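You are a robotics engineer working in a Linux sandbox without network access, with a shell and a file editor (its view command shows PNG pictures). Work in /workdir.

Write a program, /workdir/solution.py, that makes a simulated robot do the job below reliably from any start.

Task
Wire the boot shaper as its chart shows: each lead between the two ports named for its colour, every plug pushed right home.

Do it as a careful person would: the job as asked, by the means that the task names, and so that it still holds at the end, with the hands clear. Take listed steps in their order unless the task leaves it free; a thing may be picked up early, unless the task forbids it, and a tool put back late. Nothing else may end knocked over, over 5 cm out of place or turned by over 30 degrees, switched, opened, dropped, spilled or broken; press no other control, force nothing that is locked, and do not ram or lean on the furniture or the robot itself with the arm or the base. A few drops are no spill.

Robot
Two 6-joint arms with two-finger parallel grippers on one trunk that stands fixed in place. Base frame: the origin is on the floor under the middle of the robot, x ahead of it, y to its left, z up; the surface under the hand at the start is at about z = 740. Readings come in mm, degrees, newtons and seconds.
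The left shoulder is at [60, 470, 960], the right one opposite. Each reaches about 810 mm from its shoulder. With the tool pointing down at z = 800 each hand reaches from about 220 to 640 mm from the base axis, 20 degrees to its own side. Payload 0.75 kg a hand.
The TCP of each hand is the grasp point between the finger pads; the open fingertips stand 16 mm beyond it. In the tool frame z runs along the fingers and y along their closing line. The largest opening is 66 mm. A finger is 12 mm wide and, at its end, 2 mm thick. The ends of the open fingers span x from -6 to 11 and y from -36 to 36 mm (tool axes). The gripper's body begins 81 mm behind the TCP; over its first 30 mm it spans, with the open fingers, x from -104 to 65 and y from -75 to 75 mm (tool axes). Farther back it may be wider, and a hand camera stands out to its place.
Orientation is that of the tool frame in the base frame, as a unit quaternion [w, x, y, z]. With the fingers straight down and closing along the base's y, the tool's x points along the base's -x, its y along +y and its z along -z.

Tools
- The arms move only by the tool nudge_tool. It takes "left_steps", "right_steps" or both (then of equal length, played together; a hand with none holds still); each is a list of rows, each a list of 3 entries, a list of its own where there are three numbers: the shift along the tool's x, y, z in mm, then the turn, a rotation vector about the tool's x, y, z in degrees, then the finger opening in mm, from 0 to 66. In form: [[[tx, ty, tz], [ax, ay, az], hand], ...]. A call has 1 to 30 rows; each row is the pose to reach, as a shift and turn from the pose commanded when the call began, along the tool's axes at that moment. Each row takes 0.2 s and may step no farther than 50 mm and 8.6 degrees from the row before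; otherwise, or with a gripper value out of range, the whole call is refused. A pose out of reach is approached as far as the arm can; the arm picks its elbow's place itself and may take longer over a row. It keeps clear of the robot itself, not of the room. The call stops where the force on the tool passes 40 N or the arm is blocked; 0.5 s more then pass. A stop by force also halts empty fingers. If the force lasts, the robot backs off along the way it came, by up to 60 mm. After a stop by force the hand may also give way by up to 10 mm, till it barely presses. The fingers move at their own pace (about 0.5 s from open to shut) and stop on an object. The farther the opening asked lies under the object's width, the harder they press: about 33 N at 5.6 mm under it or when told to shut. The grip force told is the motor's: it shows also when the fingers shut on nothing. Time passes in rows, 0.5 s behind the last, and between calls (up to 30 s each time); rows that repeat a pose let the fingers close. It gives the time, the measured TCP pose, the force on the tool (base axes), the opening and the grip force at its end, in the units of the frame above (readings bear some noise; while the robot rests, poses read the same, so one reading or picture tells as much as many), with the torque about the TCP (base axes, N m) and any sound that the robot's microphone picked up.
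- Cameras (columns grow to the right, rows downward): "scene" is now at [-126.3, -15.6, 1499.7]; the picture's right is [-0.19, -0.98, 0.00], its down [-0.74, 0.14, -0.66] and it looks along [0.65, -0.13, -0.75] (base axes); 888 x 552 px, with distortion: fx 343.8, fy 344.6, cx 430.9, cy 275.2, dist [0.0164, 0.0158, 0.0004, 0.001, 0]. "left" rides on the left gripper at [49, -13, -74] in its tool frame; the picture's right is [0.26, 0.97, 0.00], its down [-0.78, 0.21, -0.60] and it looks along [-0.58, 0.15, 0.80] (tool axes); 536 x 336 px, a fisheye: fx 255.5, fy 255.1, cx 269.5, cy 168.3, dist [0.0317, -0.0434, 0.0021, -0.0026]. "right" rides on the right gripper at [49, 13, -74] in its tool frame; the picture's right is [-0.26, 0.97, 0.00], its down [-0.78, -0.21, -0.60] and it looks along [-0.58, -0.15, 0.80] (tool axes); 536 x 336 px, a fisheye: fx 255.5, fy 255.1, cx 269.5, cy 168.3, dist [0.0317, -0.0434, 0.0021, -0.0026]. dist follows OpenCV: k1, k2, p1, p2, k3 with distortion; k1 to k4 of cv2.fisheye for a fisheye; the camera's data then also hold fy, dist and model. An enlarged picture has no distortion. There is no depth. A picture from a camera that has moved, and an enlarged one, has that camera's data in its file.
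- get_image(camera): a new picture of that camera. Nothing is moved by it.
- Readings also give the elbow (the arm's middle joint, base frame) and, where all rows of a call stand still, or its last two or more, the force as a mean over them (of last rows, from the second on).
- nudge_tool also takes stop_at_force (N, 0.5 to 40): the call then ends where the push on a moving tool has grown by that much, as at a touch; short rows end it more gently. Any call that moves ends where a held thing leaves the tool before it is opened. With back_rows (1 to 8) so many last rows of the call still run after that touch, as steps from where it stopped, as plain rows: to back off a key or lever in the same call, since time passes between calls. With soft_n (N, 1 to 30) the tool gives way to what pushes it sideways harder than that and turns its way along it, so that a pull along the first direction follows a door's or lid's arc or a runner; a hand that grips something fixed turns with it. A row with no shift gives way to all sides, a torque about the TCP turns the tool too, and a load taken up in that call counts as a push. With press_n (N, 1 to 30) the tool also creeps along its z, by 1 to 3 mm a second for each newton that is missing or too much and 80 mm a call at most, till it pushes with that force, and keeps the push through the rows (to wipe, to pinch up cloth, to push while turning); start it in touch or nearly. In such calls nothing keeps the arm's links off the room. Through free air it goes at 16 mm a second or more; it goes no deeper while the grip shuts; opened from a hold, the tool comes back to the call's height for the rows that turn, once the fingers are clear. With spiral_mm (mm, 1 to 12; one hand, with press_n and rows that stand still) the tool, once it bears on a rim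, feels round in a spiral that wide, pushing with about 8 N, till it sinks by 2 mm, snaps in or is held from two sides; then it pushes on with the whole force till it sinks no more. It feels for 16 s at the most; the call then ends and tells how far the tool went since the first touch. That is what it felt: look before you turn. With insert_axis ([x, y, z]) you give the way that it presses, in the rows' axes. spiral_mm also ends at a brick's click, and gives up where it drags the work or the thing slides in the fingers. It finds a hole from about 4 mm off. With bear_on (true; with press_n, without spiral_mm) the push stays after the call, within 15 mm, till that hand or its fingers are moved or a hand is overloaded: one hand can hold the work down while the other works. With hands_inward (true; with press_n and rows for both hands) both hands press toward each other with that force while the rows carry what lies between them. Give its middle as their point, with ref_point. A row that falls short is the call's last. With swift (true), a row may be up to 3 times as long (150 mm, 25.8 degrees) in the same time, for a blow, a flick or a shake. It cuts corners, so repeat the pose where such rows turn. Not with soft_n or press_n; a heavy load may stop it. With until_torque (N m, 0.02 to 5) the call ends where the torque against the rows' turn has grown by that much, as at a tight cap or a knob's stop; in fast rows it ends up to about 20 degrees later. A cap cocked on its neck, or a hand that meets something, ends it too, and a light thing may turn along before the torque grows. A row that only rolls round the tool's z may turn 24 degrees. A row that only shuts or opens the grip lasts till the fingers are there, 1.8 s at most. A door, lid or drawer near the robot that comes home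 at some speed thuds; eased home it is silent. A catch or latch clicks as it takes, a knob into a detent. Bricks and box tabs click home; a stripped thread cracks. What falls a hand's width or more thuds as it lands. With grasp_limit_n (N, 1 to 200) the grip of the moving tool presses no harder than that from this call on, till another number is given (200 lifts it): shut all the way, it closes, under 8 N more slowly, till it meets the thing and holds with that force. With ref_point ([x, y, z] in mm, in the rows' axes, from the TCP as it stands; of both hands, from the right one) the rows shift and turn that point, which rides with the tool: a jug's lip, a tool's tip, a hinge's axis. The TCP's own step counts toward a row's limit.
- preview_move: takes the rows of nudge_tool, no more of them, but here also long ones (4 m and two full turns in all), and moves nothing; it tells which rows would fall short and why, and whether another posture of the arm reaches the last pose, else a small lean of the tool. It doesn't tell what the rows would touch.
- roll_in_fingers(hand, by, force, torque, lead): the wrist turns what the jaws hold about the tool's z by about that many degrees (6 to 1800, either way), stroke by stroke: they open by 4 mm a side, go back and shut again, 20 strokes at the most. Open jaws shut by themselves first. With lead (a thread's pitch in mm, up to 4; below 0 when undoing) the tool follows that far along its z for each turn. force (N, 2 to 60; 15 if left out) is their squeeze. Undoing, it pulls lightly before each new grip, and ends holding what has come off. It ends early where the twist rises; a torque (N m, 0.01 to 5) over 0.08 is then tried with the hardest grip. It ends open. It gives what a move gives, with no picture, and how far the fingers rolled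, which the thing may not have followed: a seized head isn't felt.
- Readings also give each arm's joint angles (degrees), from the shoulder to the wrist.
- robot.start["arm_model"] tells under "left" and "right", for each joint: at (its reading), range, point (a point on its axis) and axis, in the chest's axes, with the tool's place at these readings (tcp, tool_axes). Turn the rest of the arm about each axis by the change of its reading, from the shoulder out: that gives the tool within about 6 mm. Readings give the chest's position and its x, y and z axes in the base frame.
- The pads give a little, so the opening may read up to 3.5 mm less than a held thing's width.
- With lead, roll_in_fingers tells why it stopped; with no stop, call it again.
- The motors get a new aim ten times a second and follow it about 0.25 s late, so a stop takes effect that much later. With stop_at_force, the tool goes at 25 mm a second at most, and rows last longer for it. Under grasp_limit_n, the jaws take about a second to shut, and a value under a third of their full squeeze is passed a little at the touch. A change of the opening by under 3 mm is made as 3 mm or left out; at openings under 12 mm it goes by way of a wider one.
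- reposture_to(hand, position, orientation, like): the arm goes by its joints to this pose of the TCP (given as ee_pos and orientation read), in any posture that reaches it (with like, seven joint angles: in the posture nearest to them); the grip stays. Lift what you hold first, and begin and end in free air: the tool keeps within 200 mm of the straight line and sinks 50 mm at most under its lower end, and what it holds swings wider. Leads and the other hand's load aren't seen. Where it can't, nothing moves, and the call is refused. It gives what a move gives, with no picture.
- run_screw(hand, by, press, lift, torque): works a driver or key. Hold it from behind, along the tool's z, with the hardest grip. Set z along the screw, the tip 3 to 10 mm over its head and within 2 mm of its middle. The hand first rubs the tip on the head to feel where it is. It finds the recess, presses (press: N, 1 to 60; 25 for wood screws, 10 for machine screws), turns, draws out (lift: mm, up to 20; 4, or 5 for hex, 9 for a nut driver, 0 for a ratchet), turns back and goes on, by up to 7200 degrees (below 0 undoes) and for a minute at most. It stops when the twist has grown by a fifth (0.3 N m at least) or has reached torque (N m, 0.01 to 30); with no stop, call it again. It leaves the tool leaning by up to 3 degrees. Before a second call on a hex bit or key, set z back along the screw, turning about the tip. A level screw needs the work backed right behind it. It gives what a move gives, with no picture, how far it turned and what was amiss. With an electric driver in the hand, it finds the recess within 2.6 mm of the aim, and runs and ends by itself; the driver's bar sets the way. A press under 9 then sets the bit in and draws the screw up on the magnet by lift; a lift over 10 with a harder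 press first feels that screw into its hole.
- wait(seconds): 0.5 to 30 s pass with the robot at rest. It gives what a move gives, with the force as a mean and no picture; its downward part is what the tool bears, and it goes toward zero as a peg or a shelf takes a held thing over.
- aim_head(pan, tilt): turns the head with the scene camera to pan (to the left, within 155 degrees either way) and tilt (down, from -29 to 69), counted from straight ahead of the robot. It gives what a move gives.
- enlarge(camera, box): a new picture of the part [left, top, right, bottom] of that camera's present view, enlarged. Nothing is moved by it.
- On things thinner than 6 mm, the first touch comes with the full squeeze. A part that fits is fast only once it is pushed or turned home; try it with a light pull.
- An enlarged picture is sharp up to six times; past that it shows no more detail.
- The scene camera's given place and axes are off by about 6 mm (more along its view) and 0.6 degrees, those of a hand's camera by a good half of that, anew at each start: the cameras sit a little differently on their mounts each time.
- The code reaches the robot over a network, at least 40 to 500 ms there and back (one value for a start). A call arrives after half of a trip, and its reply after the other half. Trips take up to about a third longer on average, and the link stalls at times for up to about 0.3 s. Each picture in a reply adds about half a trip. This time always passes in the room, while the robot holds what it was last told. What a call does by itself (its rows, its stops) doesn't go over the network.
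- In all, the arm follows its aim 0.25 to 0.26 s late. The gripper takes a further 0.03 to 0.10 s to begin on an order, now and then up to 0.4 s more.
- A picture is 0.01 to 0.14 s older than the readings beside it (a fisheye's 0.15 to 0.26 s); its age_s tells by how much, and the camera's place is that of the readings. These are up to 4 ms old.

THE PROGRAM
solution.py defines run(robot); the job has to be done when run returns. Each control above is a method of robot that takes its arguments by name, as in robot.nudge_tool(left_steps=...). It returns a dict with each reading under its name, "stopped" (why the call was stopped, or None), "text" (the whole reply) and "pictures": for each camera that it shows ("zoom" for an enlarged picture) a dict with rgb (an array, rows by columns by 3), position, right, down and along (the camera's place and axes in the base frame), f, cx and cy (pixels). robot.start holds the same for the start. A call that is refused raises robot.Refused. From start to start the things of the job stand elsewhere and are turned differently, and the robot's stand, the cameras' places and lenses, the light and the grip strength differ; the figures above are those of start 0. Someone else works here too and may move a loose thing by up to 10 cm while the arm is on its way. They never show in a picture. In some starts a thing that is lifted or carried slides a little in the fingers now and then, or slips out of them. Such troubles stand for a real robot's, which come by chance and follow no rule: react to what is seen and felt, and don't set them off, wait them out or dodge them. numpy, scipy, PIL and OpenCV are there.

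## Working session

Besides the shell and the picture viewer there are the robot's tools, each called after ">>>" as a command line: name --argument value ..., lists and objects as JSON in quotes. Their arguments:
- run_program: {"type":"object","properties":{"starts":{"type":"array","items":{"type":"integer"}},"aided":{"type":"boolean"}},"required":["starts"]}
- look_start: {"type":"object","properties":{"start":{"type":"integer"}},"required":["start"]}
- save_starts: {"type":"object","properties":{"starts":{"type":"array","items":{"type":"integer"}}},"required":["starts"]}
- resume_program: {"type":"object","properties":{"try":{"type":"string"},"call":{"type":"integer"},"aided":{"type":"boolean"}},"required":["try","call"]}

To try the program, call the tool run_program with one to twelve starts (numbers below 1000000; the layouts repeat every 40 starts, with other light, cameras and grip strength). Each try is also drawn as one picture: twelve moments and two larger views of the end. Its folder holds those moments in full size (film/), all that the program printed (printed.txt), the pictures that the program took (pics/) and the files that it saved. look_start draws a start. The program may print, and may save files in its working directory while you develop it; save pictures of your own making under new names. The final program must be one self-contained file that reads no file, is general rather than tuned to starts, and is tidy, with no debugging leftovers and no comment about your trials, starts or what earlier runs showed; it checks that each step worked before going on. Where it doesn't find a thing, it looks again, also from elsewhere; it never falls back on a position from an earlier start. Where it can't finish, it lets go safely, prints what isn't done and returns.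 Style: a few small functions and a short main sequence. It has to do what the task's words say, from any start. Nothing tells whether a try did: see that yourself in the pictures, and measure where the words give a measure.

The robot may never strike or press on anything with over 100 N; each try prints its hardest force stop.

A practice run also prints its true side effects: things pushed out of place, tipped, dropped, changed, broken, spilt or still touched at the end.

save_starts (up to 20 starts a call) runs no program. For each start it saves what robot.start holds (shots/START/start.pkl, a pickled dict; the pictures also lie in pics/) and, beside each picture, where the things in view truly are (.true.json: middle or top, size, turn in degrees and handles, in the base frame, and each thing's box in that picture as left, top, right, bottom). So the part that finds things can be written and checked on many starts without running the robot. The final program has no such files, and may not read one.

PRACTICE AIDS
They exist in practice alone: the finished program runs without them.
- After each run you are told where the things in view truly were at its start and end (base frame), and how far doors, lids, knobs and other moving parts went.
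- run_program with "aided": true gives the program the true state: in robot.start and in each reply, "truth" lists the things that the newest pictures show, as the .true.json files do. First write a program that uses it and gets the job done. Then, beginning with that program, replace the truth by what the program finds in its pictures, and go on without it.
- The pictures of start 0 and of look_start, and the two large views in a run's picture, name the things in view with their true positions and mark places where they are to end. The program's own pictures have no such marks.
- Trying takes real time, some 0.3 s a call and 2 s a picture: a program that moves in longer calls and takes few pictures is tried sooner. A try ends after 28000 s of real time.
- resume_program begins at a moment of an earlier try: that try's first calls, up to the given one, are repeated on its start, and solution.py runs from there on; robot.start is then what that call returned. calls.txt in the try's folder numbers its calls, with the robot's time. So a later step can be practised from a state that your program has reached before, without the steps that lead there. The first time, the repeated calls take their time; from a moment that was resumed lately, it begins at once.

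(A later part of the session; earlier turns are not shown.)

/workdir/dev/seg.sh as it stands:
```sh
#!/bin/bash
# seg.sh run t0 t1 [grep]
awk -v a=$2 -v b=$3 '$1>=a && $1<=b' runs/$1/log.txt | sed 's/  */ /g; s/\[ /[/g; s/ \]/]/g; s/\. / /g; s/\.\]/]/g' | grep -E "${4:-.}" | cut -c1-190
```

>>> run_program --starts '[64,69,70,72,75,76,78,79,80,81,82,83]' --aided true

```text
start 64: the program ran to its end; ended at 1101 s after 530 calls; force stops 0; side effects: none; picture: runs/041_start64/film.png
truly, at the start (base frame, mm): red lead middle [451.0, 281.0, 743.0]; red plug middle [433.0, 444.0, 747.0], turned -64.0 degrees; red plug middle [382.0, 153.0, 747.0], turned -147.0 degrees; green lead middle [458.0, -219.0, 744.0]; green plug middle [446.0, -63.0, 746.0], turned 127.0 degrees; green plug middle [386.0, -336.0, 746.0], turned -179.0 degrees; black lead middle [326.0, 240.0, 743.0]; black plug middle [293.0, 386.0, 746.0], turned -23.0 degrees; black plug middle [259.0, 108.0, 746.0], turned -172.0 degrees; yellow lead middle [275.0, -291.0, 743.0]; yellow plug middle [221.0, -154.0, 746.0], turned -12.0 degrees; yellow plug middle [235.0, -434.0, 746.0], turned -168.0 degrees; blue lead middle [452.0, -359.0, 743.0]; blue plug middle [438.0, -218.0, 747.0], turned -102.0 degrees; blue plug middle [403.0, -511.0, 747.0], turned -108.0 degrees
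truly, at the end (base frame, mm): red lead middle [511.0, 158.0, 849.0]; red plug middle [532.0, 62.0, 789.0], turned 0.0 degrees; red plug middle [529.0, 240.0, 789.0], turned -1.0 degrees; green lead middle [521.0, 66.0, 847.0]; green plug middle [529.0, 184.0, 797.0], turned -177.0 degrees; green plug middle [532.0, 6.0, 797.0], turned -161.0 degrees; black lead middle [442.0, -92.0, 839.0]; black plug middle [532.0, -50.0, 797.0], turned -30.0 degrees; black plug middle [344.0, -50.0, 797.0], turned 91.0 degrees; yellow lead middle [514.0, -178.0, 810.0]; yellow plug middle [529.0, -284.0, 797.0], turned -5.0 degrees; yellow plug middle [532.0, -106.0, 797.0], turned -178.0 degrees; blue lead middle [568.0, -250.0, 845.0]; blue plug middle [529.0, -340.0, 789.0], turned -34.0 degrees; blue plug middle [532.0, -162.0, 789.0], turned -177.0 degrees; pressure stud middle [267.0, 631.0, 758.0], turned -90.0 degrees
truly, parts that move: spares box lid flap turns from 90 (shut) to 0 (open) degrees: 0 at the start, 0 to 0 on the way, 0 at the end

start 69: the program ran to its end; ended at 1402 s after 757 calls; force stops 7, the hardest at 40 N; side effects: none; picture: runs/041_start69/film.png
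truly, at the start (base frame, mm): red lead middle [392.0, 309.0, 743.0]; red plug middle [369.0, 466.0, 747.0], turned -71.0 degrees; red plug middle [317.0, 174.0, 747.0], turned -136.0 degrees; green lead middle [402.0, -183.0, 757.0]; green plug middle [351.0, -46.0, 746.0], turned -61.0 degrees; green plug middle [380.0, -324.0, 746.0], turned -59.0 degrees; black lead middle [337.0, 399.0, 743.0]; black plug middle [297.0, 555.0, 746.0], turned 73.0 degrees; black plug middle [289.0, 275.0, 746.0], turned -170.0 degrees; yellow lead middle [242.0, -160.0, 743.0]; yellow plug middle [204.0, -17.0, 746.0], turned -18.0 degrees; yellow plug middle [187.0, -297.0, 746.0], turned -174.0 degrees; blue lead middle [407.0, -216.0, 744.0]; blue plug middle [393.0, -51.0, 747.0], turned 177.0 degrees; blue plug middle [482.0, -333.0, 747.0], turned -173.0 degrees
truly, at the end (base frame, mm): red lead middle [469.0, 261.0, 857.0]; red plug middle [482.0, 162.0, 789.0], turned 1.0 degrees; red plug middle [479.0, 340.0, 789.0], turned -62.0 degrees; green lead middle [466.0, 175.0, 824.0]; green plug middle [479.0, 284.0, 797.0], turned 93.0 degrees; green plug middle [482.0, 106.0, 797.0], turned -142.0 degrees; black lead middle [426.0, 91.0, 781.0]; black plug middle [482.0, 50.0, 797.0], turned 0.0 degrees; black plug middle [326.0, 189.0, 746.0], turned -119.0 degrees; yellow lead middle [476.0, -108.0, 833.0]; yellow plug middle [479.0, -184.0, 797.0], turned -3.0 degrees; yellow plug middle [482.0, -6.0, 797.0], turned 6.0 degrees; blue lead middle [472.0, -159.0, 840.0]; blue plug middle [479.0, -240.0, 789.0], turned 86.0 degrees; blue plug middle [482.0, -62.0, 789.0], turned -179.0 degrees; spares box lid flap middle [372.0, -627.0, 741.0], turned to 0.0 degrees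 (shut 90.0, open 0.0)
truly, parts that move: spares box lid flap turns from 90 (shut) to 0 (open) degrees: 0 at the start, 0 to 0 on the way, 0 at the end; spares box left lid wing turns from 90 (shut) to 0 (open) degrees: 0 at the start, 0 to 0 on the way, 0 at the end; spares box lid turns from 90 (shut) to 0 (open) degrees: 0 at the start, 0 to 0 on the way, 0 at the end

start 70: the program ran to its end; ended at 996 s after 513 calls; force stops 1, the hardest at 40 N; side effects: none; picture: runs/041_start70/film.png
truly, at the start (base frame, mm): red lead middle [433.0, 318.0, 743.0]; red plug middle [394.0, 469.0, 747.0], turned -65.0 degrees; red plug middle [372.0, 174.0, 747.0], turned -71.0 degrees; green lead middle [371.0, -223.0, 743.0]; green plug middle [320.0, -84.0, 746.0], turned -10.0 degrees; green plug middle [328.0, -364.0, 746.0], turned -174.0 degrees; black lead middle [319.0, 203.0, 743.0]; black plug middle [311.0, 350.0, 746.0], turned -30.0 degrees; black plug middle [231.0, 81.0, 746.0], turned 173.0 degrees; yellow lead middle [293.0, -226.0, 743.0]; yellow plug middle [266.0, -81.0, 746.0], turned -22.0 degrees; yellow plug middle [228.0, -359.0, 746.0], turned -179.0 degrees; blue lead middle [450.0, -155.0, 743.0]; blue plug middle [396.0, -12.0, 747.0], turned -44.0 degrees; blue plug middle [442.0, -305.0, 747.0], turned -76.0 degrees
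truly, at the end (base frame, mm): red lead middle [541.0, 271.0, 860.0]; red plug middle [532.0, 162.0, 789.0], turned -1.0 degrees; red plug middle [529.0, 340.0, 789.0], turned 13.0 degrees; green lead middle [514.0, 171.0, 839.0]; green plug middle [532.0, 106.0, 797.0], turned -1.0 degrees; green plug middle [529.0, 284.0, 797.0], turned -166.0 degrees; black lead middle [467.0, 56.0, 818.0]; black plug middle [532.0, 50.0, 797.0], turned -7.0 degrees; black plug middle [344.0, 50.0, 797.0], turned -90.0 degrees; yellow lead middle [521.0, -127.0, 846.0]; yellow plug middle [529.0, -184.0, 797.0], turned -2.0 degrees; yellow plug middle [532.0, -6.0, 797.0], turned -167.0 degrees; blue lead middle [540.0, -134.0, 860.0]; blue plug middle [529.0, -240.0, 789.0], turned 170.0 degrees; blue plug middle [532.0, -62.0, 789.0], turned -178.0 degrees; spares box lid flap middle [422.0, -627.0, 741.0], turned to 0.0 degrees (shut 90.0, open 0.0)
truly, parts that move: spares box lid flap turns from 90 (shut) to 0 (open) degrees: 0 at the start, 0 to 0 on the way, 0 at the end

start 72: the program ran to its end; ended at 835 s after 416 calls; force stops 0; side effects: none; picture: runs/041_start72/film.png
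truly, at the start (base frame, mm): red lead middle [322.0, 189.0, 744.0]; red plug middle [334.0, 342.0, 747.0], turned -138.0 degrees; red plug middle [399.0, 54.0, 747.0], turned -2.0 degrees; green lead middle [358.0, -207.0, 744.0]; green plug middle [363.0, -60.0, 746.0], turned 176.0 degrees; green plug middle [265.0, -322.0, 746.0], turned -177.0 degrees; black lead middle [343.0, 415.0, 743.0]; black plug middle [303.0, 557.0, 746.0], turned -18.0 degrees; black plug middle [284.0, 279.0, 746.0], turned -173.0 degrees; yellow lead middle [289.0, -271.0, 743.0]; yellow plug middle [234.0, -134.0, 746.0], turned 113.0 degrees; yellow plug middle [251.0, -413.0, 746.0], turned -174.0 degrees; blue lead middle [244.0, -96.0, 743.0]; blue plug middle [191.0, 50.0, 747.0], turned -54.0 degrees; blue plug middle [204.0, -245.0, 747.0], turned -122.0 degrees
truly, at the end (base frame, mm): red lead middle [483.0, 262.0, 826.0]; red plug middle [479.0, 340.0, 789.0], turned 15.0 degrees; red plug middle [482.0, 162.0, 789.0], turned 178.0 degrees; green lead middle [475.0, 169.0, 820.0]; green plug middle [479.0, 284.0, 797.0], turned -157.0 degrees; green plug middle [482.0, 106.0, 797.0], turned -143.0 degrees; black lead middle [418.0, 55.0, 819.0]; black plug middle [482.0, 50.0, 797.0], turned 0.0 degrees; black plug middle [294.0, 50.0, 797.0], turned -94.0 degrees; yellow lead middle [486.0, -129.0, 846.0]; yellow plug middle [479.0, -184.0, 797.0], turned -6.0 degrees; yellow plug middle [482.0, -6.0, 797.0], turned -177.0 degrees; blue lead middle [525.0, -146.0, 849.0]; blue plug middle [482.0, -62.0, 789.0], turned -2.0 degrees; blue plug middle [479.0, -240.0, 789.0], turned 177.0 degrees; spares box lid flap middle [372.0, -627.0, 741.0], turned to 0.0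 degrees (shut 90.0, open 0.0)
truly, parts that move: spares box lid flap turns from 90 (shut) to 0 (open) degrees: 0 at the start, 0 to 0 on the way, 0 at the end; spares box left lid wing turns from 90 (shut) to 0 (open) degrees: 0 at the start, 0 to 0 on the way, 0 at the end; spares box lid turns from 90 (shut) to 0 (open) degrees: 0 at the start, 0 to 0 on the way, 0 at the end

start 75: the program ran to its end; ended at 1085 s after 547 calls; force stops 3, the hardest at 54 N; side effects: none; picture: runs/041_start75/film.png
truly, at the start (base frame, mm): red lead middle [331.0, 408.0, 743.0]; red plug middle [269.0, 551.0, 747.0], turned -59.0 degrees; red plug middle [291.0, 256.0, 747.0], turned -117.0 degrees; green lead middle [308.0, -144.0, 743.0]; green plug middle [265.0, -2.0, 746.0], turned -15.0 degrees; green plug middle [258.0, -282.0, 746.0], turned -174.0 degrees; black lead middle [289.0, 392.0, 743.0]; black plug middle [237.0, 531.0, 746.0], turned -15.0 degrees; black plug middle [240.0, 252.0, 746.0], turned -164.0 degrees; yellow lead middle [244.0, -161.0, 743.0]; yellow plug middle [204.0, -19.0, 746.0], turned -17.0 degrees; yellow plug middle [192.0, -299.0, 746.0], turned -173.0 degrees; blue lead middle [407.0, -134.0, 745.0]; blue plug middle [431.0, 8.0, 747.0], turned -122.0 degrees; blue plug middle [371.0, -282.0, 747.0], turned -108.0 degrees
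truly, at the end (base frame, mm): red lead middle [488.0, 363.0, 839.0]; red plug middle [479.0, 440.0, 789.0], turned -52.0 degrees; red plug middle [482.0, 262.0, 789.0], turned 180.0 degrees; green lead middle [457.0, 267.0, 843.0]; green plug middle [482.0, 206.0, 797.0], turned 1.0 degrees; green plug middle [479.0, 384.0, 797.0], turned 124.0 degrees; black lead middle [414.0, 172.0, 826.0]; black plug middle [294.0, 150.0, 797.0], turned -86.0 degrees; black plug middle [482.0, 150.0, 797.0], turned -176.0 degrees; yellow lead middle [489.0, 0.0, 821.0]; yellow plug middle [482.0, 94.0, 797.0], turned -87.0 degrees; yellow plug middle [479.0, -84.0, 797.0], turned 178.0 degrees; blue lead middle [477.0, -40.0, 826.0]; blue plug middle [479.0, -140.0, 789.0], turned -92.0 degrees; blue plug middle [482.0, 38.0, 789.0], turned -162.0 degrees; spares box lid flap middle [372.0, -527.0, 741.0], turned to 0.0 degrees (shut 90.0, open 0.0)
truly, parts that move: spares box lid flap turns from 90 (shut) to 0 (open) degrees: 0 at the start, 0 to 0 on the way, 0 at the end; spares box left lid wing turns from 90 (shut) to 0 (open) degrees: 0 at the start, 0 to 0 on the way, 0 at the end

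start 76: the program ran to its end; ended at 930 s after 536 calls; force stops 0; side effects: none; picture: runs/041_start76/film.png
truly, at the start (base frame, mm): red lead middle [403.0, 311.0, 743.0]; red plug middle [427.0, 473.0, 747.0], turned -90.0 degrees; red plug middle [322.0, 196.0, 747.0], turned -156.0 degrees; green lead middle [305.0, -242.0, 743.0]; green plug middle [259.0, -101.0, 746.0], turned -14.0 degrees; green plug middle [258.0, -381.0, 746.0], turned -172.0 degrees; black lead middle [275.0, 312.0, 743.0]; black plug middle [196.0, 438.0, 746.0], turned -3.0 degrees; black plug middle [257.0, 165.0, 746.0], turned -152.0 degrees; yellow lead middle [265.0, -249.0, 743.0]; yellow plug middle [215.0, -110.0, 746.0], turned -13.0 degrees; yellow plug middle [222.0, -389.0, 746.0], turned -169.0 degrees; blue lead middle [412.0, -292.0, 743.0]; blue plug middle [414.0, -132.0, 747.0], turned -105.0 degrees; blue plug middle [328.0, -415.0, 747.0], turned -122.0 degrees
truly, at the end (base frame, mm): red lead middle [480.0, 249.0, 855.0]; red plug middle [482.0, 162.0, 789.0], turned 2.0 degrees; red plug middle [479.0, 340.0, 790.0], turned -71.0 degrees; green lead middle [512.0, 204.0, 871.0]; green plug middle [479.0, 284.0, 797.0], turned 18.0 degrees; green plug middle [482.0, 106.0, 797.0], turned -142.0 degrees; black lead middle [412.0, 77.0, 831.0]; black plug middle [294.0, 50.0, 797.0], turned -97.0 degrees; black plug middle [482.0, 50.0, 797.0], turned -178.0 degrees; yellow lead middle [499.0, -92.0, 833.0]; yellow plug middle [479.0, -184.0, 797.0], turned 177.0 degrees; yellow plug middle [482.0, -6.0, 797.0], turned -174.0 degrees; blue lead middle [506.0, -157.0, 866.0]; blue plug middle [479.0, -240.0, 789.0], turned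 177.0 degrees; blue plug middle [482.0, -62.0, 789.0], turned -177.0 degrees; spares box lid flap middle [372.0, -627.0, 741.0], turned to 0.0 degrees (shut 90.0, open 0.0)
truly, parts that move: spares box lid flap turns from 90 (shut) to 0 (open) degrees: 0 at the start, 0 to 0 on the way, 0 at the end; spares box left lid wing turns from 90 (shut) to 0 (open) degrees: 0 at the start, 0 to 0 on the way, 0 at the end; spares box lid turns from 90 (shut) to 0 (open) degrees: 0 at the start, 0 to 0 on the way, 0 at the end

start 78: the program ran to its end; ended at 1046 s after 607 calls; force stops 1, the hardest at 45 N; side effects: none; picture: runs/041_start78/film.png
truly, at the start (base frame, mm): red lead middle [419.0, 495.0, 743.0]; red plug middle [320.0, 616.0, 747.0], turned -43.0 degrees; red plug middle [423.0, 338.0, 747.0], turned -101.0 degrees; green lead middle [372.0, -97.0, 743.0]; green plug middle [335.0, 46.0, 746.0], turned -16.0 degrees; green plug middle [316.0, -233.0, 746.0], turned 97.0 degrees; black lead middle [323.0, 461.0, 743.0]; black plug middle [274.0, 601.0, 746.0], turned -16.0 degrees; black plug middle [271.0, 322.0, 746.0], turned -165.0 degrees; yellow lead middle [327.0, -159.0, 746.0]; yellow plug middle [283.0, -26.0, 746.0], turned -12.0 degrees; yellow plug middle [290.0, -306.0, 746.0], turned 155.0 degrees; blue lead middle [456.0, -62.0, 744.0]; blue plug middle [437.0, 92.0, 747.0], turned -59.0 degrees; blue plug middle [446.0, -204.0, 747.0], turned -54.0 degrees
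truly, at the end (base frame, mm): red lead middle [541.0, 367.0, 828.0]; red plug middle [529.0, 440.0, 789.0], turned 22.0 degrees; red plug middle [532.0, 262.0, 789.0], turned -178.0 degrees; green lead middle [530.0, 285.0, 870.0]; green plug middle [532.0, 206.0, 797.0], turned 4.0 degrees; green plug middle [529.0, 384.0, 797.0], turned -161.0 degrees; black lead middle [444.0, 113.0, 862.0]; black plug middle [532.0, 150.0, 797.0], turned 3.0 degrees; black plug middle [344.0, 150.0, 797.0], turned 80.0 degrees; yellow lead middle [529.0, 16.0, 879.0]; yellow plug middle [532.0, 94.0, 797.0], turned 8.0 degrees; yellow plug middle [529.0, -84.0, 797.0], turned 179.0 degrees; blue lead middle [525.0, -70.0, 861.0]; blue plug middle [532.0, 38.0, 789.0], turned 31.0 degrees; blue plug middle [529.0, -140.0, 789.0], turned 92.0 degrees; spares box lid flap middle [422.0, -527.0, 741.0], turned to 0.0 degrees (shut 90.0, open 0.0)
truly, parts that move: spares box lid flap turns from 90 (shut) to 0 (open) degrees: 0 at the start, 0 to 0 on the way, 0 at the end

start 79: the program ran to its end; ended at 895 s after 487 calls; force stops 0; side effects: none; picture: runs/041_start79/film.png
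truly, at the start (base frame, mm): red lead middle [482.0, 378.0, 756.0]; red plug middle [506.0, 545.0, 747.0], turned 160.0 degrees; red plug middle [452.0, 253.0, 747.0], turned 86.0 degrees; green lead middle [357.0, -252.0, 743.0]; green plug middle [319.0, -109.0, 746.0], turned -17.0 degrees; green plug middle [301.0, -389.0, 746.0], turned -176.0 degrees; black lead middle [319.0, 331.0, 743.0]; black plug middle [272.0, 473.0, 746.0], turned -17.0 degrees; black plug middle [264.0, 193.0, 746.0], turned -166.0 degrees; yellow lead middle [311.0, -157.0, 748.0]; yellow plug middle [243.0, -25.0, 746.0], turned 37.0 degrees; yellow plug middle [287.0, -302.0, 746.0], turned 2.0 degrees; blue lead middle [415.0, -221.0, 743.0]; blue plug middle [367.0, -73.0, 747.0], turned -61.0 degrees; blue plug middle [370.0, -368.0, 747.0], turned -120.0 degrees
truly, at the end (base frame, mm): red lead middle [528.0, 265.0, 858.0]; red plug middle [532.0, 162.0, 789.0], turned 1.0 degrees; red plug middle [529.0, 340.0, 789.0], turned -131.0 degrees; green lead middle [573.0, 196.0, 861.0]; green plug middle [529.0, 284.0, 797.0], turned 8.0 degrees; green plug middle [532.0, 106.0, 797.0], turned -172.0 degrees; black lead middle [461.0, 82.0, 833.0]; black plug middle [344.0, 50.0, 797.0], turned -78.0 degrees; black plug middle [532.0, 50.0, 797.0], turned 178.0 degrees; yellow lead middle [561.0, -87.0, 866.0]; yellow plug middle [532.0, -6.0, 797.0], turned 16.0 degrees; yellow plug middle [529.0, -184.0, 797.0], turned 177.0 degrees; blue lead middle [555.0, -161.0, 870.0]; blue plug middle [529.0, -240.0, 789.0], turned 175.0 degrees; blue plug middle [532.0, -62.0, 789.0], turned -180.0 degrees; spares box lid flap middle [422.0, -627.0, 741.0], turned to 0.0 degrees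 (shut 90.0, open 0.0)
truly, parts that move: spares box lid flap turns from 90 (shut) to 0 (open) degrees: 0 at the start, 0 to 0 on the way, 0 at the end

start 80: the program ran to its end; ended at 1113 s after 572 calls; force stops 1, the hardest at 40 N; side effects: none; picture: runs/041_start80/film.png
truly, at the start (base frame, mm): red lead middle [444.0, 217.0, 743.0]; red plug middle [387.0, 353.0, 747.0], turned -83.0 degrees; red plug middle [464.0, 68.0, 747.0], turned -72.0 degrees; green lead middle [460.0, -211.0, 744.0]; green plug middle [462.0, -58.0, 746.0], turned 117.0 degrees; green plug middle [376.0, -324.0, 746.0], turned 0.0 degrees; black lead middle [305.0, 131.0, 743.0]; black plug middle [258.0, 273.0, 746.0], turned -17.0 degrees; black plug middle [251.0, -7.0, 746.0], turned -166.0 degrees; yellow lead middle [329.0, -356.0, 743.0]; yellow plug middle [244.0, -239.0, 746.0], turned 1.0 degrees; yellow plug middle [326.0, -506.0, 746.0], turned -146.0 degrees; blue lead middle [455.0, -315.0, 743.0]; blue plug middle [379.0, -193.0, 747.0], turned -38.0 degrees; blue plug middle [485.0, -470.0, 747.0], turned -82.0 degrees
truly, at the end (base frame, mm): red lead middle [517.0, 140.0, 844.0]; red plug middle [532.0, 62.0, 789.0], turned 2.0 degrees; red plug middle [529.0, 240.0, 789.0], turned 7.0 degrees; green lead middle [517.0, 70.0, 838.0]; green plug middle [529.0, 184.0, 797.0], turned -92.0 degrees; green plug middle [532.0, 6.0, 797.0], turned -166.0 degrees; black lead middle [457.0, -20.0, 825.0]; black plug middle [532.0, -50.0, 797.0], turned -23.0 degrees; black plug middle [344.0, -50.0, 797.0], turned 85.0 degrees; yellow lead middle [569.0, -186.0, 862.0]; yellow plug middle [532.0, -106.0, 797.0], turned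 -4.0 degrees; yellow plug middle [529.0, -284.0, 797.0], turned 179.0 degrees; blue lead middle [555.0, -252.0, 861.0]; blue plug middle [529.0, -340.0, 789.0], turned -147.0 degrees; blue plug middle [532.0, -162.0, 789.0], turned -180.0 degrees; pressure stud middle [267.0, 631.0, 758.0], turned -90.0 degrees
truly, parts that move: spares box lid flap turns from 90 (shut) to 0 (open) degrees: 0 at the start, 0 to 0 on the way, 0 at the end

start 81: the program ran to its end; ended at 1278 s after 651 calls; force stops 4, the hardest at 51 N; side effects: none; picture: runs/041_start81/film.png
truly, at the start (base frame, mm): red lead middle [517.0, 400.0, 743.0]; red plug middle [427.0, 519.0, 747.0], turned -59.0 degrees; red plug middle [523.0, 239.0, 747.0], turned -79.0 degrees; green lead middle [410.0, -222.0, 744.0]; green plug middle [355.0, -84.0, 746.0], turned -4.0 degrees; green plug middle [374.0, -366.0, 746.0], turned -87.0 degrees; black lead middle [453.0, 286.0, 743.0]; black plug middle [362.0, 404.0, 746.0], turned 2.0 degrees; black plug middle [447.0, 137.0, 746.0], turned -147.0 degrees; yellow lead middle [361.0, -267.0, 743.0]; yellow plug middle [303.0, -131.0, 746.0], turned 41.0 degrees; yellow plug middle [331.0, -411.0, 746.0], turned 132.0 degrees; blue lead middle [509.0, -202.0, 751.0]; blue plug middle [510.0, -48.0, 747.0], turned -71.0 degrees; blue plug middle [507.0, -344.0, 747.0], turned -77.0 degrees
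truly, at the end (base frame, mm): red lead middle [541.0, 249.0, 801.0]; red plug middle [582.0, 162.0, 790.0], turned 5.0 degrees; red plug middle [579.0, 340.0, 789.0], turned 99.0 degrees; green lead middle [549.0, 190.0, 868.0]; green plug middle [582.0, 106.0, 797.0], turned -3.0 degrees; green plug middle [579.0, 284.0, 797.0], turned 91.0 degrees; black lead middle [448.0, 60.0, 825.0]; black plug middle [581.0, 50.0, 798.0], turned -5.0 degrees; black plug middle [395.0, 50.0, 797.0], turned 8.0 degrees; yellow lead middle [591.0, -90.0, 817.0]; yellow plug middle [579.0, -184.0, 797.0], turned -9.0 degrees; yellow plug middle [582.0, -6.0, 797.0], turned 16.0 degrees; blue lead middle [594.0, -141.0, 845.0]; blue plug middle [579.0, -240.0, 789.0], turned -89.0 degrees; blue plug middle [582.0, -62.0, 789.0], turned -174.0 degrees; spares box lid flap middle [472.0, -627.0, 741.0], turned to 0.0 degrees (shut 90.0, open 0.0)
truly, parts that move: spares box lid flap turns from 90 (shut) to 0 (open) degrees: 0 at the start, 0 to 0 on the way, 0 at the end

start 82: the program ran to its end; ended at 1049 s after 580 calls; force stops 1, the hardest at 40 N; side effects: none; picture: runs/041_start82/film.png
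truly, at the start (base frame, mm): red lead middle [508.0, 321.0, 750.0]; red plug middle [548.0, 467.0, 747.0], turned -122.0 degrees; red plug middle [456.0, 186.0, 747.0], turned -132.0 degrees; green lead middle [509.0, -181.0, 761.0]; green plug middle [471.0, -38.0, 746.0], turned 119.0 degrees; green plug middle [476.0, -318.0, 746.0], turned -93.0 degrees; black lead middle [382.0, 298.0, 743.0]; black plug middle [345.0, 442.0, 746.0], turned -21.0 degrees; black plug middle [318.0, 164.0, 746.0], turned -170.0 degrees; yellow lead middle [392.0, -279.0, 743.0]; yellow plug middle [339.0, -141.0, 746.0], turned -12.0 degrees; yellow plug middle [351.0, -420.0, 746.0], turned -168.0 degrees; blue lead middle [490.0, -167.0, 744.0]; blue plug middle [527.0, -19.0, 747.0], turned -161.0 degrees; blue plug middle [537.0, -315.0, 747.0], turned 2.0 degrees
truly, at the end (base frame, mm): red lead middle [581.0, 251.0, 853.0]; red plug middle [582.0, 162.0, 789.0], turned 0.0 degrees; red plug middle [579.0, 340.0, 789.0], turned -36.0 degrees; green lead middle [558.0, 176.0, 836.0]; green plug middle [582.0, 106.0, 797.0], turned 0.0 degrees; green plug middle [579.0, 284.0, 797.0], turned -172.0 degrees; black lead middle [504.0, 91.0, 838.0]; black plug middle [394.0, 50.0, 797.0], turned 7.0 degrees; black plug middle [582.0, 50.0, 797.0], turned 164.0 degrees; yellow lead middle [594.0, -95.0, 832.0]; yellow plug middle [582.0, -6.0, 797.0], turned 22.0 degrees; yellow plug middle [579.0, -184.0, 797.0], turned -175.0 degrees; blue lead middle [591.0, -133.0, 849.0]; blue plug middle [579.0, -240.0, 789.0], turned -1.0 degrees; blue plug middle [582.0, -62.0, 789.0], turned -167.0 degrees; spares box lid flap middle [472.0, -627.0, 741.0], turned to 0.0 degrees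 (shut 90.0, open 0.0)
truly, parts that move: spares box lid flap turns from 90 (shut) to 0 (open) degrees: 0 at the start, 0 to 0 on the way, 0 at the end

start 83: the program ran to its end; ended at 963 s after 479 calls; force stops 0; side effects: none; picture: runs/041_start83/film.png
truly, at the start (base frame, mm): red lead middle [454.0, 159.0, 744.0]; red plug middle [398.0, 298.0, 747.0], turned -42.0 degrees; red plug middle [417.0, 3.0, 747.0], turned -117.0 degrees; green lead middle [417.0, -275.0, 743.0]; green plug middle [420.0, -127.0, 746.0], turned -31.0 degrees; green plug middle [326.0, -391.0, 746.0], turned 71.0 degrees; black lead middle [442.0, 260.0, 743.0]; black plug middle [391.0, 400.0, 746.0], turned -13.0 degrees; black plug middle [392.0, 120.0, 746.0], turned -167.0 degrees; yellow lead middle [318.0, -319.0, 743.0]; yellow plug middle [237.0, -204.0, 746.0], turned 12.0 degrees; yellow plug middle [323.0, -470.0, 746.0], turned -179.0 degrees; blue lead middle [407.0, -341.0, 745.0]; blue plug middle [462.0, -198.0, 747.0], turned -158.0 degrees; blue plug middle [433.0, -493.0, 747.0], turned -23.0 degrees
truly, at the end (base frame, mm): red lead middle [544.0, 211.0, 828.0]; red plug middle [529.0, 290.0, 789.0], turned -78.0 degrees; red plug middle [532.0, 112.0, 789.0], turned 180.0 degrees; green lead middle [527.0, 132.0, 846.0]; green plug middle [529.0, 234.0, 797.0], turned -177.0 degrees; green plug middle [532.0, 56.0, 797.0], turned -150.0 degrees; black lead middle [461.0, 33.0, 828.0]; black plug middle [532.0, 0.0, 797.0], turned -18.0 degrees; black plug middle [344.0, 0.0, 798.0], turned -83.0 degrees; yellow lead middle [567.0, -134.0, 861.0]; yellow plug middle [532.0, -56.0, 797.0], turned -1.0 degrees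; yellow plug middle [529.0, -234.0, 797.0], turned 178.0 degrees; blue lead middle [532.0, -207.0, 830.0]; blue plug middle [529.0, -290.0, 789.0], turned 172.0 degrees; blue plug middle [532.0, -112.0, 789.0], turned -178.0 degrees; pressure stud middle [267.0, 681.0, 758.0], turned -90.0 degrees
truly, parts that move: spares box lid flap turns from 90 (shut) to 0 (open) degrees: 0 at the start, 0 to 0 on the way, 0 at the end
```

```bash
cd /workdir; python dev/sum.py runs/041_start* 2>&1 | cut -c1-260; grep -n "TROUBLE\|CAPPED\|INSERTED\|UNPLUG\|FOULED\|LOST\|PLAN" runs/041_start69/log.txt | cut -c1-170; cat runs/041_start69/printed.txt | tail
```

```text
== runs/041_start64 10/10 D13 P11 R D21 P! D12 P12 R D11 R P11 P11 P11 P11 | 1094.9 END real 1510
   316 v040 red L (377,34 y174) t90/0 c26 -> (359,91 y-114 p10) LEFTF HEAT !! the plug or the port is not to be seen
== runs/041_start69 9/10 D12 D11 D11 P12 P15 T D11 R R P! Daa! D14 D11 D11 P117dsdsdsd!* D! D! P! P! P! P! P! P! P! | 1401.6 CAPPED1401.6 END real 1977
   616 v087 blu R (335,-163 y-162) t72/0 c0 -> (358,-231 y-83 p10) RIGHTF HEAT !! the plug slipped out of the fingers
   678 v090 blu R (369,-229 y-90) t55/0 c0 -> RIGHTF HEAT askew askew !! the plug lies askew in the fingers
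   943 v129 bla L (322,125 y120) t90/0 c0 -> (336,222 y101 p10) START SWITCH OUT DRAWN True SWEEP DRAWN True SWEEP DRAWN True SWEEP [40N] [40N] [40N] [40N] [40N] [40N] [40N] DRAWN True e1 p17 !! the plug did not go right home in START SWITCH OUT
   1213 v193 bla L (327,187 y84) t55/0 c26 -> START SWITCH OUT !! the left arm was held up
   1235 v194 bla L (327,187 y84) t55/0 c43 -> START SWITCH OUT !! out of the left arm's reach
   1254 v195 bla L (327,187 y84) t72/0 c0 -> (358,-80 y-90 p10) START SWITCH OUT !! the left arm was held up
   1273 v196 bla L (327,187 y84) t90/0 c13 -> (358,-80 y-90 p10) START SWITCH OUT !! the left arm was held up
   1292 v197 bla L (327,187 y84) t90/0 c13 -> (358,-80 y-90 p10) START SWITCH OUT !! the left arm was held up !! the left arm was held up
   1332 v198 bla L (327,187 y84) t90/0 c22 -> (358,-80 y-90 p10) START SWITCH OUT !! the left arm was held up
   1351 v199 bla L (327,187 y84) t90/0 c22 -> (358,-80 y-90 p10) START SWITCH OUT !! the left arm was held up
   1369 v200 bla L (327,186 y84) t72/0 c43 -> (358,-80 y-90 p10) START SWITCH OUT !! the left arm was held up
   1388 v201 bla L (327,187 y84) t90/0 c64 -> (358,-80 y-90 p10) START SWITCH OUT !! the left arm was held up
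== runs/041_start70 10/10 D12 P! P11 D11a Daa! P12 P13 D11 P12 P11 R* D11 P11 | 991.7 END real 1427
   92 v014 gre L (337,-76 y90) t90/0 c43 -> (462,201 y3 p10) PROBE L !! the fingers closed to 0.0 mm
   305 v039 red L (378,187 y-90) t55/0 c0 -> LEFTF HEAT askew askew !! the plug lies askew in the fingers
== runs/041_start72 10/10 D13 D11 P11 D13 T D12 D11 D12 P11 D12 P11 | 829.2 END real 1182
== runs/041_start75 10/10 D14 P12 R* Daa! P21 P12 R D17 T* D11 P12 P11 D14* D11 | 1079.2 END real 1506
   245 v030 gre L (399,63 y-120) t55/0 c26 -> LEFTF PROBE askew askew !! the plug lies askew in the fingers
== runs/041_start76 10/10 D12 P11 P11 P11 R D13 T D11 R P21 Paa! D12 D11 D11 | 927.7 END real 1390
   662 v091 blu R (407,-104 y-168) t90/0 c0 -> (358,-237 y-82 p10) RIGHTF HEAT askew askew !! the plug lies askew in the fingers
== runs/041_start78 11/10 P12 D21 P11 ?! ?! ?150d! D14 P13 D13 P11 R!* R D21 P14 P11 P11 | 1043.7 END real 1585
   245 v038 blu !! no way to take the blue lead
   245 v039 blu !! no way to take the blue lead
   245 v040 blu !! no way to take the blue lead DRAWN True
   643 v105 red search L (462,470 y96) t90/0r-24 c54 -> (379,226 y-168) [40N]
== runs/041_start79 10/10 D14 D11 P21 P12 P12 R D11s! R D12 P15n D31 D11 | 892.8 END real 1348
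   464 v065 gre L (413,282 y84) t55/0 c0 -> LEFTF PROBE SWEEP OK e1 p1
== runs/041_start80 10/10 P13 P31 P11 P12 P12 D11 P! Daa! P11 Paa! D14 R D11* D12 | 1108.7 END real 1608
   555 v074 blu R (436,-214 y-156) t90/0 c0 -> (404,-298 y-89 p10) RIGHTF HEAT !! it is not where it was seen
   574 v076 blu R (438,-214 y6) t55/0 c0 -> RIGHTF HEAT askew askew !! the plug lies askew in the fingers
   732 v092 blu R (465,-215 y-168) t90/0 c13 -> (403,-296 y-89 p10) RIGHTF HEAT askew askew !! the plug lies askew in the fingers
== runs/041_start81 10/10 P13 R P11 R! R!* P!* P! P! P11 D14 P12 D31 P12 P11 P21 D41 | 1272.7 END real 1929
   262 v029 red L (540,229 y-84) t90/0 c26 -> (385,153 y-179) !! the fingers closed to 21.1 mm
   300 v032 red L (539,230 y-72) t72/0r-24 c40 -> (386,155 y-179) [40N] [40N] [thud] !! the left arm was held up
   342 v035 gre L (458,14 y-156) t90/0 c22 -> (408,185 y-115 p10) LEFTF PROBE [40N] [40N] !! the left arm was held up
   381 v038 gre L (508,56 y-150) t90/0 c43 -> (408,184 y-115 p10) LEFTF PROBE !! the plug or the port is not to be seen [thud]
   471 v045 gre L (426,188 y126) t72/0 c0 -> (386,153 y-120 p10) LEFTF PROBE !! the plug or the port is not to be seen
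== runs/041_start82 10/10 P112dd!* D13 R D11 P12 P12a P14 D11 R P12 P11 D11 P11 | 1046.4 END real 1584
   12 v003 red L (552,454 y72) t72/0 c0 -> (331,541 y111 p10) HEAT L [40N] DRAWN True DRAWN True e1 p12 !! the plug did not go right home in HEAT L
== runs/041_start83 10/10 P12 D11 P11 R! R P12 D15 D11 R D12 P12 D11 P21 | 958.0 END real 1392
   257 v034 blu R (479,-273 y96) t90/0r-24 c63 -> (333,-165 y-167) !! there is no room for the hand
5:  12.6 PLAN left  (371,461,748 y72 p0) t55/0 c0 ->  HEAT L
28:  82.1 INSERTED HEAT L True true [482, 162, 789]t1 [341, 138, 747]t90
31:  90.9 PLAN right  (384,-320,746 y-84 p0) t55/0 c0 ->  PROBE L
49: 149.5 INSERTED PROBE L True true [345, 23, 749]t90 [482, 106, 797]t1
53: 158.6 PLAN left  (349,25,746 y-132 p0) t55/0 c26 ->  LEFT FORM PROBE
71: 217.5 INSERTED LEFT FORM PROBE True true [479, 284, 797]t1 [482, 106, 797]t1
74: 226.3 PLAN left  (348,137,748 y174 p0) t90/0 c26 -> (314,191,748 y-114 p10) LEFT FORM HEAT
98: 307.5 INSERTED LEFT FORM HEAT True true [482, 162, 789]t0 [479, 340, 789]t0
101: 317.3 PLAN right  (477,-322,748 y-66 p0) t72/0 c22 -> (292,-498,748 y-103 p10) HEAT R
132: 408.9 INSERTED HEAT R True true [437, -45, 747]t90 [482, -62, 789]t1
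136: 416.5 PLAN right CABLE (269,-197,746 y-141 p-0) t90/0 c0 -> (343,-195,746 y-141 p0) 
147: 457.0 PLAN right  (246,-52,746 y108 p0) t55/0 c22 ->  RIGHT FORM PROBE
166: 509.7 INSERTED RIGHT FORM PROBE True true [478, -184, 797]t1 [309, -300, 753]t61
170: 518.4 PLAN right  (307,-297,746 y180 p-0) t72/0 c0 -> (292,-109,746 y158 p-0) 
181: 563.0 PLAN right  (437,-54,748 y78 p0) t72/0r45 c63 -> (336,-199,748 y-113 p-0) 
191: 615.5 PLAN right  (335,-163,748 y-162 p0) t72/0 c0 -> (358,-231,748 y-83 p10) RIGHT FORM HEAT
204: 671.0 TROUBLE Trouble('the plug slipped out of the fingers')
207: 677.9 PLAN right  (369,-229,748 y-90 p0) t55/0 c0 ->  RIGHT FORM HEAT
222: 732.3 TROUBLE Trouble('the plug lies askew in the fingers')
225: 738.9 PLAN right  (379,-233,748 y-90 p0) t55/0 c26 ->  RIGHT FORM HEAT
248: 808.3 INSERTED RIGHT FORM HEAT True true [479, -240, 789]t0 [482, -62, 789]t0
251: 815.9 PLAN right  (295,-285,746 y-174 p0) t55/0 c26 ->  PROBE R
268: 866.6 INSERTED PROBE R True true [479, -184, 797]t0 [482, -6, 797]t1
271: 875.4 PLAN left  (299,553,746 y90 p0) t55/0 c0 ->  START
291: 933.5 INSERTED START True true [482, 50, 797]t1 [312, 120, 748]t83
294: 942.7 PLAN left  (322,125,746 y120 p0) t90/0 c0 -> (336,222,747 y101 p10) START SWITCH OUT
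479:1205.6 TROUBLE Trouble('the plug did not go right home in START SWITCH OUT')
485:1212.8 PLAN left  (327,187,746 y84 p0) t55/0 c26 ->  START SWITCH OUT
492:1227.2 TROUBLE Trouble('the left arm was held up')
498:1234.7 PLAN left  (327,187,746 y84 p0) t55/0 c43 ->  START SWITCH OUT
503:1246.2 TROUBLE Trouble("out of the left arm's reach")
509:1253.5 PLAN left  (327,187,746 y84 p0) t72/0 c0 -> (358,-80,747 y-90 p10) START SWITCH OUT
516:1266.0 TROUBLE Trouble('the left arm was held up')
522:1272.6 PLAN left  (327,187,746 y84 p0) t90/0 c13 -> (358,-80,747 y-90 p10) START SWITCH OUT
529:1285.1 TROUBLE Trouble('the left arm was held up')
535:1291.6 PLAN left  (327,187,746 y84 p0) t90/0 c13 -> (358,-80,747 y-90 p10) START SWITCH OUT
542:1304.0 TROUBLE Trouble('the left arm was held up')
546:1309.8 UNPLUG black START left 0
553:1322.5 TROUBLE Trouble('the left arm was held up')
560:1331.8 PLAN left  (327,187,746 y84 p0) t90/0 c22 -> (358,-80,747 y-90 p10) START SWITCH OUT
567:1344.5 TROUBLE Trouble('the left arm was held up')
573:1350.9 PLAN left  (327,187,746 y84 p0) t90/0 c22 -> (358,-80,747 y-90 p10) START SWITCH OUT
580:1363.0 TROUBLE Trouble('the left arm was held up')
586:1369.0 PLAN left  (327,186,746 y84 p0) t72/0 c43 -> (358,-80,747 y-90 p10) START SWITCH OUT
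593:1381.6 TROUBLE Trouble('the left arm was held up')
599:1388.2 PLAN left  (327,187,746 y84 p0) t90/0 c64 -> (358,-80,747 y-90 p10) START SWITCH OUT
606:1401.6 TROUBLE Trouble('the left arm was held up')
607:1401.6 CAPPED
```

```bash
cd /workdir; dev/seg.sh 041_start69 940 1060 | cut -c1-175
```

```text
 942.7 SURVEY v129 black (322,125,746 y120 p0) | true [482, 50, 797]t0 [316, 125, 753]t62
 942.7 conf (321,125,747 y120 p0)3.7/0.95 (321,125,747 y120 p0)3.6/0.85 (310,128,758 y108 p-40)2.6/0.63 (325,113,749 y-78 p0)2.5/0.56 (325,114,749 y-78 p0)2.3/0.53 (310,115,75
 942.7 PLAN left (322,125,746 y120 p0) t90/0 c0 -> (336,222,747 y101 p10) START SWITCH OUT
 951.1 sight v130 (321,133,756 y100 p-27) d [-0.9 7.6 10] [99 87 95]
 954.1 sight v131 (319,135,762 y98 p-42) d [-1.8 2 6.4] [86 88 98]
 965.4 down [320.4 129.6 756.4] err [0.6 0.8 -18.5] F [-2.4, 0.7, 10.5] dt 8.9 g 24.7
 966.8 grip 0 200 -> 11.4 29.3 [321.9 129.9 756.4]
 975.1 grip 0 4 -> 12.1 5.0 [340.5 200.3 772.1]
 979.6 down [336.3 216.8 760.9] err [0.6 -2.2 5.7] F [-4.6, 6.2, -2.3] dt 4.5 g 12.1
 980.9 grip 0 200 -> 11.2 28.8 [336.4 216.8 761.4]
 982.5 held v132 True pad [7.7 0.6 -4.4] tilt 63 rot [3 -8 0] [88 91 100] gap 11.2
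 988.9 port v133 START SWITCH OUT off [-12.1 -5.3 -5.1] exp [0 0 0] -59:3.81 -5:5.49 -5:5.53 -6:5.48 49:3.65
 988.9 look v134 pad [7.8 0.3 -4.6] tilt 63 rot [3 -8 0] [100 100 96] disc d [-1.8 3.9 3.1] 100 tip [60.7 105] gap 82.3 pr 82.3 lean [-4 -19] tz []
 994.5 look v135 pad [7.9 0.6 -4.6] tilt 64 rot [3 -9 0] [96 92 95] disc d [6.4 -4.1 7.2] 100 tip [-4.7 15.8] gap 18.9 pr 18.9 lean [1 -2] tz [(816, 3)]
 996.7 look v136 pad [8.2 0.7 -4.8] tilt 64 rot [3 -9 0] [98 90 96] disc d [1.1 -0.3 -0.1] 100 tip [-1.9 1.2] gap 15.2 pr 15.2 lean [0 -1] tz [(812, 1)]
 998.3 look v137 pad [7.9 0.5 -4.7] tilt 64 rot [3 -9 0] [100 89 95] disc d [-0 0.2 0] 100 tip [0.8 -0.4] gap 16.3 pr 16.4 lean [0 0] tz [(813, 0)]
1003.6 push [0 0 -6] err [-0.3 -0.1 0.3] F [0.3, -0.8, -5.5] g 11.2
1003.6 look v138 pad [7.9 1 -4.7] tilt 64 rot [3 -9 0] [96 97 93] disc d [0.1 0.3 -0] 100 tip [0 -0.5] gap 6.4 pr 6.4 lean [0 0] tz [(803, 1)]
1003.6 ENTERED True az -100 q [-43 36 119 -113 53 155]
1007.1 push [0 0 -15] err [0.2 0.2 0.5] F [4.5, -3.2, -3.3] g 11.2
1007.1 look v139 pad [7.7 0.9 -4.4] tilt 64 rot [3 -9 0] [100 100 97] disc d [0.1 0.2 0] 98 tip [0 -0.9] gap 2.7 pr 2.8 lean [0 0] tz [(800, 0)]
1011.2 push [0 0 12] err [0.2 -1.5 5] F [-1.5, 4.3, -17.4] g 11.2
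1012.5 look v140 pad [7.7 0.7 -5] tilt 67 rot [2 -12 0] [95 100 96] disc d [-0.2 -0.5 -0.1] 100 tip [0.1 -0.6] gap 8.3 pr 8.4 lean [0 -2] tz [(805, 3)]
1015.5 push [0 0 21] err [7.7 -10.1 34.3] F [-0.5, 0.6, -7.0] g 11.2
1019.0 look v141 pad [7.6 0.9 -4.4] tilt 69 rot [2 -14 0] [93 89 90] disc d [-0 0.1 0] 100 tip [-0.3 -1] gap 21.8 pr 22.0 lean [0 -2] tz [(819, 3)]
1019.0 DRAWN True
1019.0 SWEEP
1020.8 look v142 pad [7.4 0.6 -4.6] tilt 69 rot [2 -14 1] [89 75 84] disc d [-0 -0.1 0.3] 100 tip [-1.1 0.7] gap 15.3 pr 15.3 lean [0 0] tz [(812, 1)]
1029.1 look v143 pad [7.6 1 -4.8] tilt 70 rot [2 -15 1] [91 93 88] disc d [-0 -0.2 -0.4] 100 tip [-0.7 -0.2] gap 29.7 pr 29.8 lean [0 0] tz [(827, 1)]
1031.1 look v144 pad [7.5 1 -4.5] tilt 70 rot [2 -15 0] [93 88 91] disc d [0.2 0.1 0.3] 100 tip [-1.5 -0.4] gap 17.7 pr 17.7 lean [0 0] tz [(815, 1)]
1032.7 look v145 pad [7.6 0.6 -4.5] tilt 70 rot [2 -15 0] [91 82 81] disc d [-0.3 -0.1 0] 100 tip [-0 -0.6] gap 17.6 pr 17.7 lean [0 0] tz [(815, 0)]
1038.0 push [0 0 -6] err [0 -0 -0.6] F [-0.2, -1.9, -5.5] g 11.2
1038.0 look v146 pad [7.6 0.8 -4.8] tilt 70 rot [2 -15 1] [89 100 93] disc d [0 0 0.3] 93 tip [0 0.3] gap 5.1 pr 5.1 lean [0 0] tz [(802, 1)]
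1038.0 ENTERED True az -100 q [-42 40 119 -116 60 160]
1041.5 push [0 0 -15] err [0.1 0.2 -0.5] F [1.6, -1.5, -5.0] g 11.2
1041.5 look v147 pad [7.6 0.3 -5.1] tilt 69 rot [2 -14 0] [100 0 86] disc d [-0.1 0.1 1.1] 93 tip [-0.1 1.1] gap 0.8 pr 0.8 lean [0 -2] tz [(799, 0)]
1045.6 push [0 0 12] err [0 -0.4 5.2] F [-4.2, 9.1, -13.7] g 11.2
1046.8 look v148 pad [7.3 0.8 -5.1] tilt 71 rot [2 -16 0] [95 95 74] disc d [0.2 -0.1 -1.1] 97 tip [0.1 0.2] gap 7.5 pr 7.5 lean [0 1] tz [(805, 1)]
1049.9 push [0 0 21] err [9.9 -9.4 34.3] F [-2.5, 0.7, -6.7] g 11.2
1053.2 look v149 pad [7.4 0.7 -5] tilt 74 rot [2 -19 0] [98 87 85] disc d [-0.2 0.5 -0.3] 100 tip [2 0.4] gap 23.1 pr 23.1 lean [0 -4] tz [(820, 4)]
1053.2 DRAWN True
1053.2 SWEEP
1055.1 look v150 pad [7.4 0.6 -5.2] tilt 74 rot [1 -19 0] [97 80 95] disc d [0 0.6 0.6] 100 tip [-0.1 1.4] gap 14.9 pr 14.9 lean [1 -1] tz [(812, 1)]
1056.8 look v151 pad [7 1 -5.5] tilt 74 rot [1 -19 0] [96 82 80] disc d [0.1 -0.5 -0.2] 100 tip [1.3 0.9] gap 17.1 pr 17.1 lean [0 0] tz [(814, 0)]
1058.4 look v152 pad [7.3 0.7 -5.4] tilt 74 rot [1 -19 0] [95 86 83] disc d [-0.1 0 -0.1] 99 tip [-1.1 -0.6] gap 16.8 pr 16.8 lean [0 0] tz [(814, 0)]
```

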